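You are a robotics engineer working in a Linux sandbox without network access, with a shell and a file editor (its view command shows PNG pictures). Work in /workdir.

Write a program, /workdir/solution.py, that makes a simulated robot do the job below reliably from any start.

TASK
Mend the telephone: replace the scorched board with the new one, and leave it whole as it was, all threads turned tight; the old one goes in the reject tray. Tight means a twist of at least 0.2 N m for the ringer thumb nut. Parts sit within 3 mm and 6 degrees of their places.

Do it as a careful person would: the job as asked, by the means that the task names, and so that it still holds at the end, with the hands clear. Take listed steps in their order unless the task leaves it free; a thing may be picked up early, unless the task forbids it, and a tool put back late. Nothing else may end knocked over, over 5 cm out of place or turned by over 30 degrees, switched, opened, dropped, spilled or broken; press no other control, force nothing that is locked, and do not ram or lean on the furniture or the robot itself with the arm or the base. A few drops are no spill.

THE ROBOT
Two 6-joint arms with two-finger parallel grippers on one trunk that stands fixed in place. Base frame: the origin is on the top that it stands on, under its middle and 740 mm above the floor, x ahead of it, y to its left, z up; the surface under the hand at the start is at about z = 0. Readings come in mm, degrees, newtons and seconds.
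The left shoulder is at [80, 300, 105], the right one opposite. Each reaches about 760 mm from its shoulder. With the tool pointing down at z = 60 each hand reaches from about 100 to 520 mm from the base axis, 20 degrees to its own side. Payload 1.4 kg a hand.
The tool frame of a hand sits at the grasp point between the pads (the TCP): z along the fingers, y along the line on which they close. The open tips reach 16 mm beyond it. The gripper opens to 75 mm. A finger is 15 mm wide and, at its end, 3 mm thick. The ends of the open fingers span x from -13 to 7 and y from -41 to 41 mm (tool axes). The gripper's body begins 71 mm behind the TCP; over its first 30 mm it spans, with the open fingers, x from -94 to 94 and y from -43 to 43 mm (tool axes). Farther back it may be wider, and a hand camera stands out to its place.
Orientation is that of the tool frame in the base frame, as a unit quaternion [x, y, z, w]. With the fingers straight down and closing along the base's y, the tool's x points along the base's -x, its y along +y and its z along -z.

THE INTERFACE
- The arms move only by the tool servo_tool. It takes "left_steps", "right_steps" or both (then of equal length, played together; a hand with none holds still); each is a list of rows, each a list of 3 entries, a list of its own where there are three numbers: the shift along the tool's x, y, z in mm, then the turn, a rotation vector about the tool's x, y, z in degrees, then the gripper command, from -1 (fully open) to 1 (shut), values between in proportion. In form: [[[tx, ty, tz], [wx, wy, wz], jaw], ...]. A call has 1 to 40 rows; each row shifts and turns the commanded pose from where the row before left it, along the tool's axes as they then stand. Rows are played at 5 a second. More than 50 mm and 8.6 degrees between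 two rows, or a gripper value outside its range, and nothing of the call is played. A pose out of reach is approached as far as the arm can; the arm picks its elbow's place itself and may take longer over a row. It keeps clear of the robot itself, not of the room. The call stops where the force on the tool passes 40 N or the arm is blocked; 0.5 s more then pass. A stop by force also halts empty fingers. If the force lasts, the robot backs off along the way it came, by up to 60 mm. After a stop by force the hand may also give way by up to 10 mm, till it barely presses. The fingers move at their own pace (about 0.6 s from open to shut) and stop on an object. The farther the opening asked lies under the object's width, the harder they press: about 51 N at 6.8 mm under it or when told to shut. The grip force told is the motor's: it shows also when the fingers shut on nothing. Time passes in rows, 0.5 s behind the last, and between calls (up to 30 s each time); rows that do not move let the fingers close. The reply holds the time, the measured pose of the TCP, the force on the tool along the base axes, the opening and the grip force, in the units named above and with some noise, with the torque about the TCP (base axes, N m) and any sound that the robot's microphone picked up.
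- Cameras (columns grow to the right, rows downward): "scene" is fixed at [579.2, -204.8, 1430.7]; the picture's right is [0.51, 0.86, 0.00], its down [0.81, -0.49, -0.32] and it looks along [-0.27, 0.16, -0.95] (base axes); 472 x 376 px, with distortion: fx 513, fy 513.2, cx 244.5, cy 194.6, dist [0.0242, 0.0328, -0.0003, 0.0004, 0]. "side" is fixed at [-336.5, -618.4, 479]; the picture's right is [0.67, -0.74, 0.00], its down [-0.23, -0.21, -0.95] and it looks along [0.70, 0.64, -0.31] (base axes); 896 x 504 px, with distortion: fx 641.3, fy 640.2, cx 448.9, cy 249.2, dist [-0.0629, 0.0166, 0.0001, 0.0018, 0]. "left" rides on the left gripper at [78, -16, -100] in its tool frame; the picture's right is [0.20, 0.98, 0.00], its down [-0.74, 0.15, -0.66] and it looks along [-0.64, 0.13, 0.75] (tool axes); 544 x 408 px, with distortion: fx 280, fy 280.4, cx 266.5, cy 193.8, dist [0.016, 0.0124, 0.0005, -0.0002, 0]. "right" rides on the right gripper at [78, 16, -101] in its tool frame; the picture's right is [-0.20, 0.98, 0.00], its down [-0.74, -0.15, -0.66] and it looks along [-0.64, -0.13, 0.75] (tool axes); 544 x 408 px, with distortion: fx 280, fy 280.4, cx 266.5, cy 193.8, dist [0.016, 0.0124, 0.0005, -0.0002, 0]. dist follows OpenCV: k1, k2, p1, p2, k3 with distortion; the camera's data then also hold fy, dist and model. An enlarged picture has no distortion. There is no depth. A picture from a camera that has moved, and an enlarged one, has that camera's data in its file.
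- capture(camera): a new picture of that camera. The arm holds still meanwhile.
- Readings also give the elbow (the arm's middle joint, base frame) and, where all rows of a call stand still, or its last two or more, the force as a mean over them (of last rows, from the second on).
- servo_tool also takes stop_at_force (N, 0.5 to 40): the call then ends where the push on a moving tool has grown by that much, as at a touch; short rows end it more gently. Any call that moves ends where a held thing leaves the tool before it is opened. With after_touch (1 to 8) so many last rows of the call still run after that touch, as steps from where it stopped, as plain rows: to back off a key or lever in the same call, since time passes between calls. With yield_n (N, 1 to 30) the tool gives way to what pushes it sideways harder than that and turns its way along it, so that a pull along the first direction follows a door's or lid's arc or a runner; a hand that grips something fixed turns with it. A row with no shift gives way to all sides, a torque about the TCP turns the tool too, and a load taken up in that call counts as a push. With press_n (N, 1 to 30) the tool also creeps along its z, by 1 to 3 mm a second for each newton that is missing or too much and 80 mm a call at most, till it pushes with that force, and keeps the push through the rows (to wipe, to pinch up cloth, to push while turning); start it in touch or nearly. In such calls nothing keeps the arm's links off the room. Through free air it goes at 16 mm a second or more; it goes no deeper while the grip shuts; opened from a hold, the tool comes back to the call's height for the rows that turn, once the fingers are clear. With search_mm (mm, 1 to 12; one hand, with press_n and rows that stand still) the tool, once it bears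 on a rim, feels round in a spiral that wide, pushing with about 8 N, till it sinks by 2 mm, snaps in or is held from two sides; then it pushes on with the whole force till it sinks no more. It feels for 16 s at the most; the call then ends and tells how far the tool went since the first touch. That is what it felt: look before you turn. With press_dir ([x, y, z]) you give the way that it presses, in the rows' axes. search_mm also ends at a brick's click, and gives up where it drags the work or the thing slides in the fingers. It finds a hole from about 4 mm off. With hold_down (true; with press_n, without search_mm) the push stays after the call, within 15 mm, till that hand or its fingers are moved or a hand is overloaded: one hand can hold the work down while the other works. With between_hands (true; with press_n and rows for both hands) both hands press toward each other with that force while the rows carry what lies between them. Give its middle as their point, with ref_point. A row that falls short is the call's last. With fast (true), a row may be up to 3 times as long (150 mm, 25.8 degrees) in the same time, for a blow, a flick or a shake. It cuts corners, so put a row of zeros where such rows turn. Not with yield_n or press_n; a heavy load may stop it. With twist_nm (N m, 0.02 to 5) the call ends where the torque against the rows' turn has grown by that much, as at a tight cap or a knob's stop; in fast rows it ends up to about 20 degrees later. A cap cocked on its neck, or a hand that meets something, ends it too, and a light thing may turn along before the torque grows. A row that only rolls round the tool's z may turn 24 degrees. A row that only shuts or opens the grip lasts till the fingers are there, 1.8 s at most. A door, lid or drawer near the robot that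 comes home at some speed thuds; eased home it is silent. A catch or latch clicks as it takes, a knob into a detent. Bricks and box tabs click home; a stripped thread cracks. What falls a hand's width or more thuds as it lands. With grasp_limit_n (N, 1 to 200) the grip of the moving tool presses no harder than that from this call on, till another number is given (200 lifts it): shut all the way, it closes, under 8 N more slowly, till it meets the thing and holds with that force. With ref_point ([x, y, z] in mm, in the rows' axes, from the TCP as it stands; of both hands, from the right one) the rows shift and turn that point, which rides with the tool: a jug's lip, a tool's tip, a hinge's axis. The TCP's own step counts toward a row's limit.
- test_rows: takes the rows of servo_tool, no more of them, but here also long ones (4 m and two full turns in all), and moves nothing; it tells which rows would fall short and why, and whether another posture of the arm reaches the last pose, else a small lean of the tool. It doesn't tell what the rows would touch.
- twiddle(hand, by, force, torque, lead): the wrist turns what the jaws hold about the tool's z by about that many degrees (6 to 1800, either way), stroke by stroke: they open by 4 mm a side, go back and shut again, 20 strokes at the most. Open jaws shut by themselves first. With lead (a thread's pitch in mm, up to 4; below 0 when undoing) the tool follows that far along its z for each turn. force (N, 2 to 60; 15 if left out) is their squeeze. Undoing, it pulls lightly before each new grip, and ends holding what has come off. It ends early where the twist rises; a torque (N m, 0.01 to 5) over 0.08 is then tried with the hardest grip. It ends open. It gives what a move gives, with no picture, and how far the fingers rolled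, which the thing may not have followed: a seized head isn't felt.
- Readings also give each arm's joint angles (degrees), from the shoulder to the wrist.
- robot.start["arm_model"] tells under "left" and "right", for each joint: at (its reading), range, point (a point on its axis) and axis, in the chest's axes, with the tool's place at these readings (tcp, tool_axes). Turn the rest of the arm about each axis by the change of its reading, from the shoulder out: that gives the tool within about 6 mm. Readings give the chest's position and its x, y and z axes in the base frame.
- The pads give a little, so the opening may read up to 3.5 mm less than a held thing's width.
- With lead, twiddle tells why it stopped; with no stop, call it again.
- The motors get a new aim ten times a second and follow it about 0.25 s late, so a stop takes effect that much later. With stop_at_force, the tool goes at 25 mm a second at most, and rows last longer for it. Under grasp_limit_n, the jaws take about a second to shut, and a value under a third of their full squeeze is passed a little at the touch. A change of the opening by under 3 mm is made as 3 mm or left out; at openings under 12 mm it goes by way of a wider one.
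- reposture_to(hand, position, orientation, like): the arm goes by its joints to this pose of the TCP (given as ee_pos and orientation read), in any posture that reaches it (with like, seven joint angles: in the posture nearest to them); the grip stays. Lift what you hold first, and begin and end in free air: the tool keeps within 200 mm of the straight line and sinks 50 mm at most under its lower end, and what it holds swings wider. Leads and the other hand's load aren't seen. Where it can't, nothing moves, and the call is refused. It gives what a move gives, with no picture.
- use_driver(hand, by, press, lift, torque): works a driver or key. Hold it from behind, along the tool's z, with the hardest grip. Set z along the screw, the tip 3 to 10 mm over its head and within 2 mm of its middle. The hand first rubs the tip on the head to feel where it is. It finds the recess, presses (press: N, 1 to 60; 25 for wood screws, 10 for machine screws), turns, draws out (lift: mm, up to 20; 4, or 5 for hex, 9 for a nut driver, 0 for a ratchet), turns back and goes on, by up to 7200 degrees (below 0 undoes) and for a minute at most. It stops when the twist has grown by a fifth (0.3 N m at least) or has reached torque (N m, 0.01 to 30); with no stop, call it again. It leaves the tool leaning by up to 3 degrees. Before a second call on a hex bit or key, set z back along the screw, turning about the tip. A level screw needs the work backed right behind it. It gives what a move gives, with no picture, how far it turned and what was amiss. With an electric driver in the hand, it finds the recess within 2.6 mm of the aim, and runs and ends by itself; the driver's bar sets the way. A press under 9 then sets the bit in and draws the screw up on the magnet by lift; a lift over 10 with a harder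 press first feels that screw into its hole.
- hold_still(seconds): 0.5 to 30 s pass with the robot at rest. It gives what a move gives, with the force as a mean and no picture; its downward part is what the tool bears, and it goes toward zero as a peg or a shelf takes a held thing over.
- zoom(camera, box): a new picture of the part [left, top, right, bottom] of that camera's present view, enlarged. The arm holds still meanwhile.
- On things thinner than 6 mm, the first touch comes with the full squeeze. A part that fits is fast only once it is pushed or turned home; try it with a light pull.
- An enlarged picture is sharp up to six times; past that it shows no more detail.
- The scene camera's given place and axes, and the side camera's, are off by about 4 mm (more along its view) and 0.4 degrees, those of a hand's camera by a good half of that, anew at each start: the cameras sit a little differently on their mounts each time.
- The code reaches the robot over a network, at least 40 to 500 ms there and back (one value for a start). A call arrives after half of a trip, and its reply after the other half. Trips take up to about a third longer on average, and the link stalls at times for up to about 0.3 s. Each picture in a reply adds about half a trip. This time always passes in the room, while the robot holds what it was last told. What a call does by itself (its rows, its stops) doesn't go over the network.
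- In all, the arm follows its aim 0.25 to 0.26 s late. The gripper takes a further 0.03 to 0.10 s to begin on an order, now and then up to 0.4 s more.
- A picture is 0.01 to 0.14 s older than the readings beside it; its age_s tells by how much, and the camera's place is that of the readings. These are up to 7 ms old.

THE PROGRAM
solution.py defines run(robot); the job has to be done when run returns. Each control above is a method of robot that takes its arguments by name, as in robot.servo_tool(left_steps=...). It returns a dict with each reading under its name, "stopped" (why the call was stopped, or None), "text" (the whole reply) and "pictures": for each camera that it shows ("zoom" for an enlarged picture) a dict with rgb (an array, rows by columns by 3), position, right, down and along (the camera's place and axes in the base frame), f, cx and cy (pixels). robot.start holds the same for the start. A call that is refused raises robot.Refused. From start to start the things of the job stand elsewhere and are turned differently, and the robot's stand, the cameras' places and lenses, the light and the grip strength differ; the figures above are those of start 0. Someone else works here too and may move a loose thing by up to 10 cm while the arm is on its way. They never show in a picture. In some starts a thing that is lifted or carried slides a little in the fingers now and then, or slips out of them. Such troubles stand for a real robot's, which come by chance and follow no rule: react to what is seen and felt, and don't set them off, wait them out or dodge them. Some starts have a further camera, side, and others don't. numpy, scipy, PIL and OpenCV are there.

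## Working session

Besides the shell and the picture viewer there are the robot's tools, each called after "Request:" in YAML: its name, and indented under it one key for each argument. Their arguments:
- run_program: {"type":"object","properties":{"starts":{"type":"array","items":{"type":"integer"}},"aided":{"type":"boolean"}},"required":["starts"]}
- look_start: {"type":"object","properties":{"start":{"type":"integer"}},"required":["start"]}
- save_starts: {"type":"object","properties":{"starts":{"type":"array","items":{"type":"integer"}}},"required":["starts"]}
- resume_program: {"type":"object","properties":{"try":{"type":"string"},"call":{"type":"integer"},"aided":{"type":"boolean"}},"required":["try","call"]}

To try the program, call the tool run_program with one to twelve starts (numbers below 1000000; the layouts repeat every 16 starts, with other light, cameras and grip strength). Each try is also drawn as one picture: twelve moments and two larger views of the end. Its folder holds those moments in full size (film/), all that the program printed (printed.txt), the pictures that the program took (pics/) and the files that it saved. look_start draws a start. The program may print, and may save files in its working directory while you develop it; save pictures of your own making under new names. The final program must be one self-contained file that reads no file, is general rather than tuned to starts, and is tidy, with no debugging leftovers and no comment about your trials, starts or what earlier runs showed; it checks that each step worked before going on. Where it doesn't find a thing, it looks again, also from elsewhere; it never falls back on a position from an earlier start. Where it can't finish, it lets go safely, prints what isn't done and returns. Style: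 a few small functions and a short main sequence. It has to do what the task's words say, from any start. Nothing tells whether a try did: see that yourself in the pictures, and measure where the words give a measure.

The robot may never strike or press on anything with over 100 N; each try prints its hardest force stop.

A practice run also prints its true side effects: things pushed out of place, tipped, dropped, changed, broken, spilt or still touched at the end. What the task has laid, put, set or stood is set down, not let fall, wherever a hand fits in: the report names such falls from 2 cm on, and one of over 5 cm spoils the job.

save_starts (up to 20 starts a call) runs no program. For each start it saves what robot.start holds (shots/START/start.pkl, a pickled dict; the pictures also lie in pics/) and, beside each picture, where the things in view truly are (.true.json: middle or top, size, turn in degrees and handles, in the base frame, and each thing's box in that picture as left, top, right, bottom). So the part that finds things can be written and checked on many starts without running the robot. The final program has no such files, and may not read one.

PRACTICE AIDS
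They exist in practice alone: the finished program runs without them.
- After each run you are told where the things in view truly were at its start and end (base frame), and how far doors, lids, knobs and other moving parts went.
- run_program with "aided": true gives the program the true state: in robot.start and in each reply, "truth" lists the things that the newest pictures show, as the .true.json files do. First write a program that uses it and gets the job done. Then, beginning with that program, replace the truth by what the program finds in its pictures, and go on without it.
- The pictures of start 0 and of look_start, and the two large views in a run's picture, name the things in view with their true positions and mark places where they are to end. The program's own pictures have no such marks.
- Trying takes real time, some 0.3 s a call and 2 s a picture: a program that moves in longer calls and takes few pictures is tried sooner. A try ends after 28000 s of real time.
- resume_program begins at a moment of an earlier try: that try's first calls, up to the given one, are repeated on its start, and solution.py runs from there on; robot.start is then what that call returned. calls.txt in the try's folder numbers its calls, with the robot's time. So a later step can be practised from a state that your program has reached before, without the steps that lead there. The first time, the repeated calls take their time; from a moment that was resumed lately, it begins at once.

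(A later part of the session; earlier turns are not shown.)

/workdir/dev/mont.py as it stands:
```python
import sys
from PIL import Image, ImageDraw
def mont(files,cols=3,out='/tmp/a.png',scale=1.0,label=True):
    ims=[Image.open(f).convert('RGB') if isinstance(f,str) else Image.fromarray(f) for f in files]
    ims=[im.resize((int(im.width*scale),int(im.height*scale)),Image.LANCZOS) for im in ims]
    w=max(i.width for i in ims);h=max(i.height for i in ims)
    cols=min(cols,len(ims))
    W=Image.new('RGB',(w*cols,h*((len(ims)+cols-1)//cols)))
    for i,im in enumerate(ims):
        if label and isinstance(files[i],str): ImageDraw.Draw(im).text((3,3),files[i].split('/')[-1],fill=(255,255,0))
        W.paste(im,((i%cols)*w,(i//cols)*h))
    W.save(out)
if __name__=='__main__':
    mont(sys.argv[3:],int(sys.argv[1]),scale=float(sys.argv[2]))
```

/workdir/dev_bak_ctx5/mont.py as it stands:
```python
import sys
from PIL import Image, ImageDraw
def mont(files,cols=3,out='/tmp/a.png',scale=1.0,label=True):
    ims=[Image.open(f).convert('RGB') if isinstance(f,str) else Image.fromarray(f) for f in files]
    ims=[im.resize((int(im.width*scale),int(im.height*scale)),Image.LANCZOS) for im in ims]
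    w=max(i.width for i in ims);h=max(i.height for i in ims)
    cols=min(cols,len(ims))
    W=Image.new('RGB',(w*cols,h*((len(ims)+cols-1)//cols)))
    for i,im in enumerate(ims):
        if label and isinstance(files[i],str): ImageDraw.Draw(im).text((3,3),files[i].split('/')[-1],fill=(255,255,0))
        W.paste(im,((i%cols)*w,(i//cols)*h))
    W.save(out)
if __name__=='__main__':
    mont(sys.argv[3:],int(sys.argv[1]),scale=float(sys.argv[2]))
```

Request:
run_program:
  starts: [122,123,124,125,127]

```text
start 122: the program ran to its end; ended at 1971 s after 1002 calls; force stops 0; side effects: none; picture: runs/062_start122/film.png
truly, at the start (base frame, mm): telephone base middle [327.0, -112.0, 16.0], turned -82.0 degrees; new board middle [264.0, 233.0, 20.0], turned -79.0 degrees; telephone keypad middle [278.0, -119.0, 41.0], turned -82.0 degrees; telephone handset middle [379.0, -105.0, 95.0], turned -82.0 degrees; telephone housing middle [327.0, -112.0, 62.0], turned -82.0 degrees; scorched board middle [332.0, -111.0, 30.0], turned -82.0 degrees; reject tray top [345.0, -450.0, 4.0], turned -90.0 degrees; antistatic pad middle [264.0, 233.0, 4.0], turned -82.0 degrees; reject tray middle [345.0, -450.0, 16.0], turned -90.0 degrees; leaflet middle [583.0, -16.0, 133.0], turned -88.0 degrees; closure cover middle [365.0, -705.0, 22.0], turned 0.0 degrees
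truly, at the end (base frame, mm): telephone base middle [326.0, -113.0, 16.0], turned -83.0 degrees; new board middle [332.0, -113.0, 30.0], turned -83.0 degrees; telephone keypad middle [276.0, -120.0, 41.0], turned -83.0 degrees; telephone handset middle [377.0, -107.0, 95.0], turned -83.0 degrees; telephone housing middle [326.0, -113.0, 62.0], turned -83.0 degrees; scorched board middle [347.0, -452.0, 16.0], turned 90.0 degrees; reject tray top [345.0, -450.0, 4.0], turned -90.0 degrees; antistatic pad middle [264.0, 233.0, 4.0], turned -82.0 degrees; reject tray middle [345.0, -450.0, 16.0], turned -90.0 degrees
solution.py:917: RuntimeWarning: overflow encountered in multiply
  return cv2.distanceTransform((~mask).astype(np.uint8), cv2.DIST_L2, 5) * CELL < distance

start 123: the program ran to its end; ended at 2735 s after 1210 calls; force stops 0; side effects: none; picture: runs/062_start123/film.png
truly, at the start (base frame, mm): telephone base middle [312.0, 204.0, 16.0], turned -76.0 degrees; new board middle [422.0, 503.0, 20.0], turned -93.0 degrees; telephone keypad middle [264.0, 192.0, 41.0], turned -76.0 degrees; telephone handset middle [363.0, 217.0, 95.0], turned -76.0 degrees; telephone housing middle [312.0, 204.0, 62.0], turned -76.0 degrees; scorched board middle [317.0, 205.0, 30.0], turned -76.0 degrees; reject tray top [345.0, -250.0, 4.0], turned -90.0 degrees; reject tray middle [345.0, -250.0, 16.0], turned -90.0 degrees; leaflet middle [592.0, 164.0, 133.0], turned -85.0 degrees; antistatic pad middle [421.0, 503.0, 4.0], turned -96.0 degrees; closure cover middle [365.0, -505.0, 22.0], turned 0.0 degrees; cover thumb nut middle [421.0, -640.0, 8.0], turned 90.0 degrees; cover thumb nut middle [359.0, -640.0, 8.0], turned 90.0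 degrees; tray thumb nut middle [485.0, -640.0, 8.0], turned 90.0 degrees; cover thumb nut middle [297.0, -640.0, 8.0], turned 90.0 degrees; cover thumb nut middle [235.0, -640.0, 8.0], turned 90.0 degrees
truly, at the end (base frame, mm): telephone base middle [311.0, 205.0, 16.0], turned -76.0 degrees; new board middle [316.0, 206.0, 30.0], turned -76.0 degrees; telephone keypad middle [262.0, 192.0, 41.0], turned -76.0 degrees; telephone handset middle [362.0, 218.0, 95.0], turned -75.0 degrees; telephone housing middle [311.0, 205.0, 62.0], turned -76.0 degrees; scorched board middle [344.0, -251.0, 16.0], turned -90.0 degrees; reject tray top [345.0, -250.0, 4.0], turned -90.0 degrees; reject tray middle [345.0, -250.0, 16.0], turned -90.0 degrees; closure cover middle [365.0, -505.0, 22.0], turned 0.0 degrees; antistatic pad middle [421.0, 503.0, 4.0], turned -96.0 degrees; cover thumb nut middle [235.0, -640.0, 8.0], turned 90.0 degrees; leaflet middle [592.0, 164.0, 133.0], turned -85.0 degrees; cover thumb nut middle [297.0, -640.0, 8.0], turned 90.0 degrees; cover thumb nut middle [359.0, -640.0, 8.0], turned 90.0 degrees
scorched board: something is in the way of the scorched board
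scorched board: the ringer can't be found

start 124: the program ran to its end; ended at 1827 s after 963 calls; force stops 0; side effects: none; picture: runs/062_start124/film.png
truly, at the start (base frame, mm): telephone base middle [289.0, -208.0, 16.0], turned -74.0 degrees; new board middle [181.0, 125.0, 20.0], turned -71.0 degrees; telephone keypad middle [241.0, -222.0, 41.0], turned -74.0 degrees; telephone handset middle [339.0, -194.0, 95.0], turned -74.0 degrees; telephone housing middle [289.0, -208.0, 62.0], turned -74.0 degrees; reject tray top [345.0, -450.0, 4.0], turned -90.0 degrees; reject tray middle [345.0, -450.0, 16.0], turned -90.0 degrees; antistatic pad middle [181.0, 125.0, 4.0], turned -74.0 degrees; leaflet middle [582.0, 33.0, 133.0], turned -102.0 degrees; closure cover middle [365.0, -705.0, 22.0], turned 0.0 degrees
truly, at the end (base frame, mm): telephone base middle [289.0, -209.0, 16.0], turned -74.0 degrees; new board middle [295.0, -207.0, 30.0], turned -74.0 degrees; telephone keypad middle [241.0, -224.0, 41.0], turned -74.0 degrees; telephone handset middle [339.0, -195.0, 95.0], turned -74.0 degrees; telephone housing middle [289.0, -209.0, 62.0], turned -74.0 degrees; scorched board middle [343.0, -452.0, 16.0], turned -90.0 degrees; reject tray top [345.0, -450.0, 4.0], turned -90.0 degrees; antistatic pad middle [181.0, 125.0, 4.0], turned -74.0 degrees; reject tray middle [345.0, -450.0, 16.0], turned -90.0 degrees
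new board: the new board lies the other way round

start 125: the program ran to its end; ended at 3120 s after 1872 calls; force stops 1, the hardest at 40 N; side effects: none; picture: runs/062_start125/film.png
truly, at the start (base frame, mm): telephone base middle [350.0, 4.0, 16.0], turned -141.0 degrees; new board middle [378.0, 294.0, 20.0], turned -97.0 degrees; telephone keypad middle [318.0, 43.0, 41.0], turned -141.0 degrees; telephone handset middle [383.0, -36.0, 95.0], turned -141.0 degrees; telephone housing middle [350.0, 4.0, 62.0], turned -141.0 degrees; reject tray top [345.0, -450.0, 4.0], turned -90.0 degrees; antistatic pad middle [378.0, 294.0, 4.0], turned -100.0 degrees; reject tray middle [345.0, -450.0, 16.0], turned -90.0 degrees; leaflet middle [623.0, -125.0, 133.0], turned -94.0 degrees; closure cover middle [365.0, -705.0, 22.0], turned 0.0 degrees
truly, at the end (base frame, mm): telephone base middle [351.0, 2.0, 16.0], turned -143.0 degrees; new board middle [355.0, -2.0, 30.0], turned -143.0 degrees; bell ringer middle [389.0, -47.0, 31.0], turned -142.0 degrees; telephone keypad middle [321.0, 41.0, 41.0], turned -143.0 degrees; telephone handset middle [381.0, -40.0, 95.0], turned -142.0 degrees; ringer thumb nut middle [430.0, -17.0, 40.0], turned 42.0 degrees; ringer thumb nut middle [347.0, -80.0, 40.0], turned -33.0 degrees; telephone housing middle [351.0, 2.0, 62.0], turned -143.0 degrees; scorched board middle [347.0, -452.0, 16.0], turned 78.0 degrees; reject tray top [345.0, -450.0, 4.0], turned -90.0 degrees; antistatic pad middle [378.0, 294.0, 4.0], turned -100.0 degrees; reject tray middle [345.0, -450.0, 16.0], turned -90.0 degrees; leaflet middle [623.0, -125.0, 133.0], turned -94.0 degrees
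ringer: the right arm was stopped: stopped in row 7 (right hand): the force on the tool passed its limit at 40 N (the readings are from after the stop); the commanded pose is now the measured one
ringer: the ringer doesn't go onto its seat

start 127: the program ran to its end; ended at 2399 s after 1089 calls; force stops 0; side effects: none; picture: runs/062_start127/film.png
truly, at the start (base frame, mm): telephone base middle [187.0, 91.0, 16.0], turned -98.0 degrees; new board middle [219.0, 440.0, 20.0], turned -95.0 degrees; telephone keypad middle [137.0, 97.0, 41.0], turned -98.0 degrees; telephone handset middle [239.0, 84.0, 95.0], turned -98.0 degrees; telephone housing middle [187.0, 91.0, 62.0], turned -98.0 degrees; scorched board middle [192.0, 90.0, 30.0], turned -98.0 degrees; reject tray top [345.0, -150.0, 4.0], turned -90.0 degrees; leaflet middle [554.0, 292.0, 133.0], turned -104.0 degrees; closure cover middle [365.0, -405.0, 22.0], turned 0.0 degrees; reject tray middle [345.0, -150.0, 16.0], turned -90.0 degrees; antistatic pad middle [219.0, 439.0, 4.0], turned -98.0 degrees; cover thumb nut middle [421.0, -540.0, 8.0], turned 90.0 degrees; tray thumb nut middle [485.0, -540.0, 8.0], turned 90.0 degrees; cover thumb nut middle [297.0, -540.0, 8.0], turned 90.0 degrees
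truly, at the end (base frame, mm): telephone base middle [186.0, 90.0, 16.0], turned -96.0 degrees; new board middle [191.0, 90.0, 30.0], turned -96.0 degrees; telephone keypad middle [135.0, 95.0, 41.0], turned -96.0 degrees; telephone handset middle [238.0, 86.0, 95.0], turned -96.0 degrees; telephone housing middle [186.0, 90.0, 62.0], turned -96.0 degrees; scorched board middle [347.0, -151.0, 16.0], turned -89.0 degrees; reject tray top [345.0, -150.0, 4.0], turned -90.0 degrees; antistatic pad middle [219.0, 439.0, 4.0], turned -98.0 degrees; closure cover middle [365.0, -405.0, 22.0], turned 0.0 degrees; reject tray middle [345.0, -150.0, 16.0], turned -90.0 degrees; cover thumb nut middle [235.0, -540.0, 8.0], turned 90.0 degrees; cover thumb nut middle [297.0, -540.0, 8.0], turned 90.0 degrees; cover thumb nut middle [359.0, -540.0, 8.0], turned 90.0 degrees; leaflet middle [554.0, 292.0, 133.0], turned -104.0 degrees; cover thumb nut middle [421.0, -540.0, 8.0], turned 90.0 degrees; tray thumb nut middle [485.0, -540.0, 8.0], turned 90.0 degrees
ringer: the ringer is not to be seen
```

```bash
cd /workdir; cmp solution.py runs/062_start127/solution.py && echo same; grep -n "open(\|pickle\|truth\|start [0-9]\|TODO\|debug" solution.py; grep -n "print(" solution.py; cd dev; python - <<'E'
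import numpy as np
from PIL import Image
from mont import mont
mont([np.array(Image.open(f'/workdir/runs/062_start{i}/film.png').convert('RGB'))[600:,:640] for i in (122,123,124,125,127)],3)
E
python - <<'E'
import math
ends={122:((326,-113,-83),(377,-107),(276,-120),(332,-113)),123:((311,205,-76),(362,218),(262,192),(316,206)),124:((289,-209,-74),(339,-195),(241,-224),(295,-207)),125:((351,2,-143),(381,-40),(321,41),(355,-2)),127:((186,90,-96),(238,86),(135,95),(191,90)),
107:((311,205,-76),(361,218),(263,193),(315,206)),108:((288,-209,-75),(339,-196),(239,-223),(294,-207)),109:((350,5,-140),(382,-35),(317,43),(353,2)),110:((327,-54,-114),(373,-76),(281,-33),(331,-57))}
for k,((x,y,a),*p) in ends.items():
    a=math.radians(a); print(k,[round(math.hypot(x-d*math.sin(a)-u,y+d*math.cos(a)-v),1) for d,(u,v) in zip((52,-50,5),p)])
E
```

```text
same
2043:            print(f"{name}: {trouble}")
2070:            print(f"the {arm.side} hand isn't clear: {trouble}")
2081:        print(f"{trouble}; not done:", ", ".join(f"{step.__name__.replace('_', ' ')} ({name})" for step, name in left_to_do))
122 [0.7, 1.0, 1.2]
123 [0.7, 1.0, 0.3]
124 [0.3, 1.2, 1.3]
125 [1.4, 0.9, 1.0]
127 [1.5, 1.3, 0.5]
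107 [0.6, 0.5, 0.9]
108 [0.9, 1.3, 1.4]
109 [1.4, 0.9, 0.9]
110 [1.7, 0.7, 1.1]
```

View /tmp/a.png

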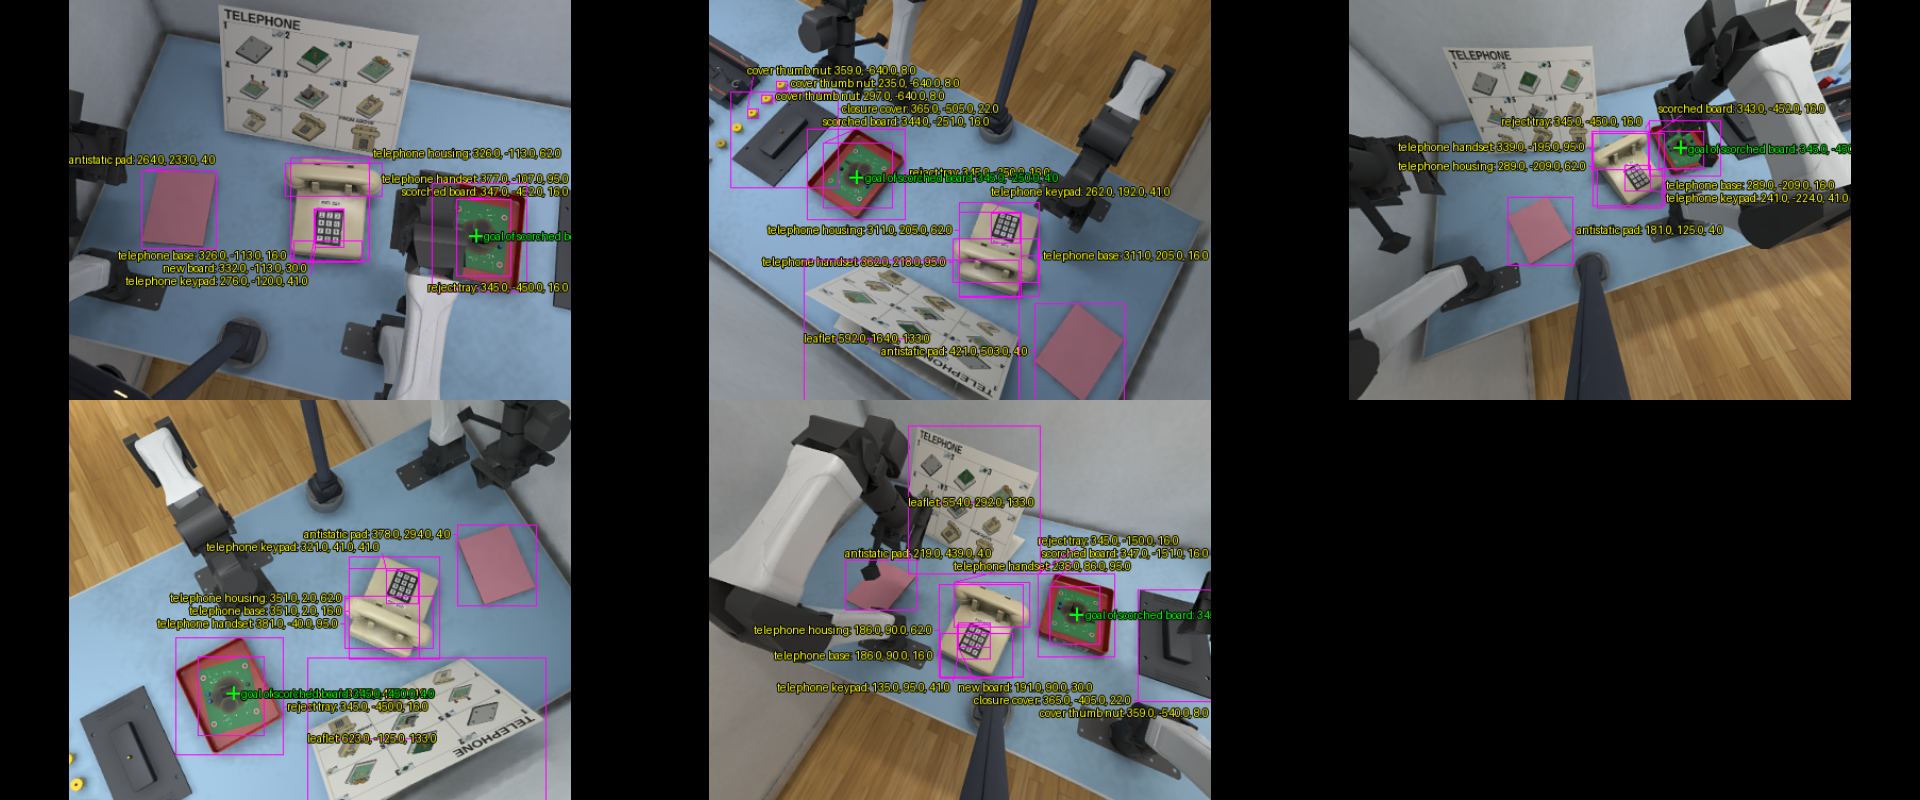

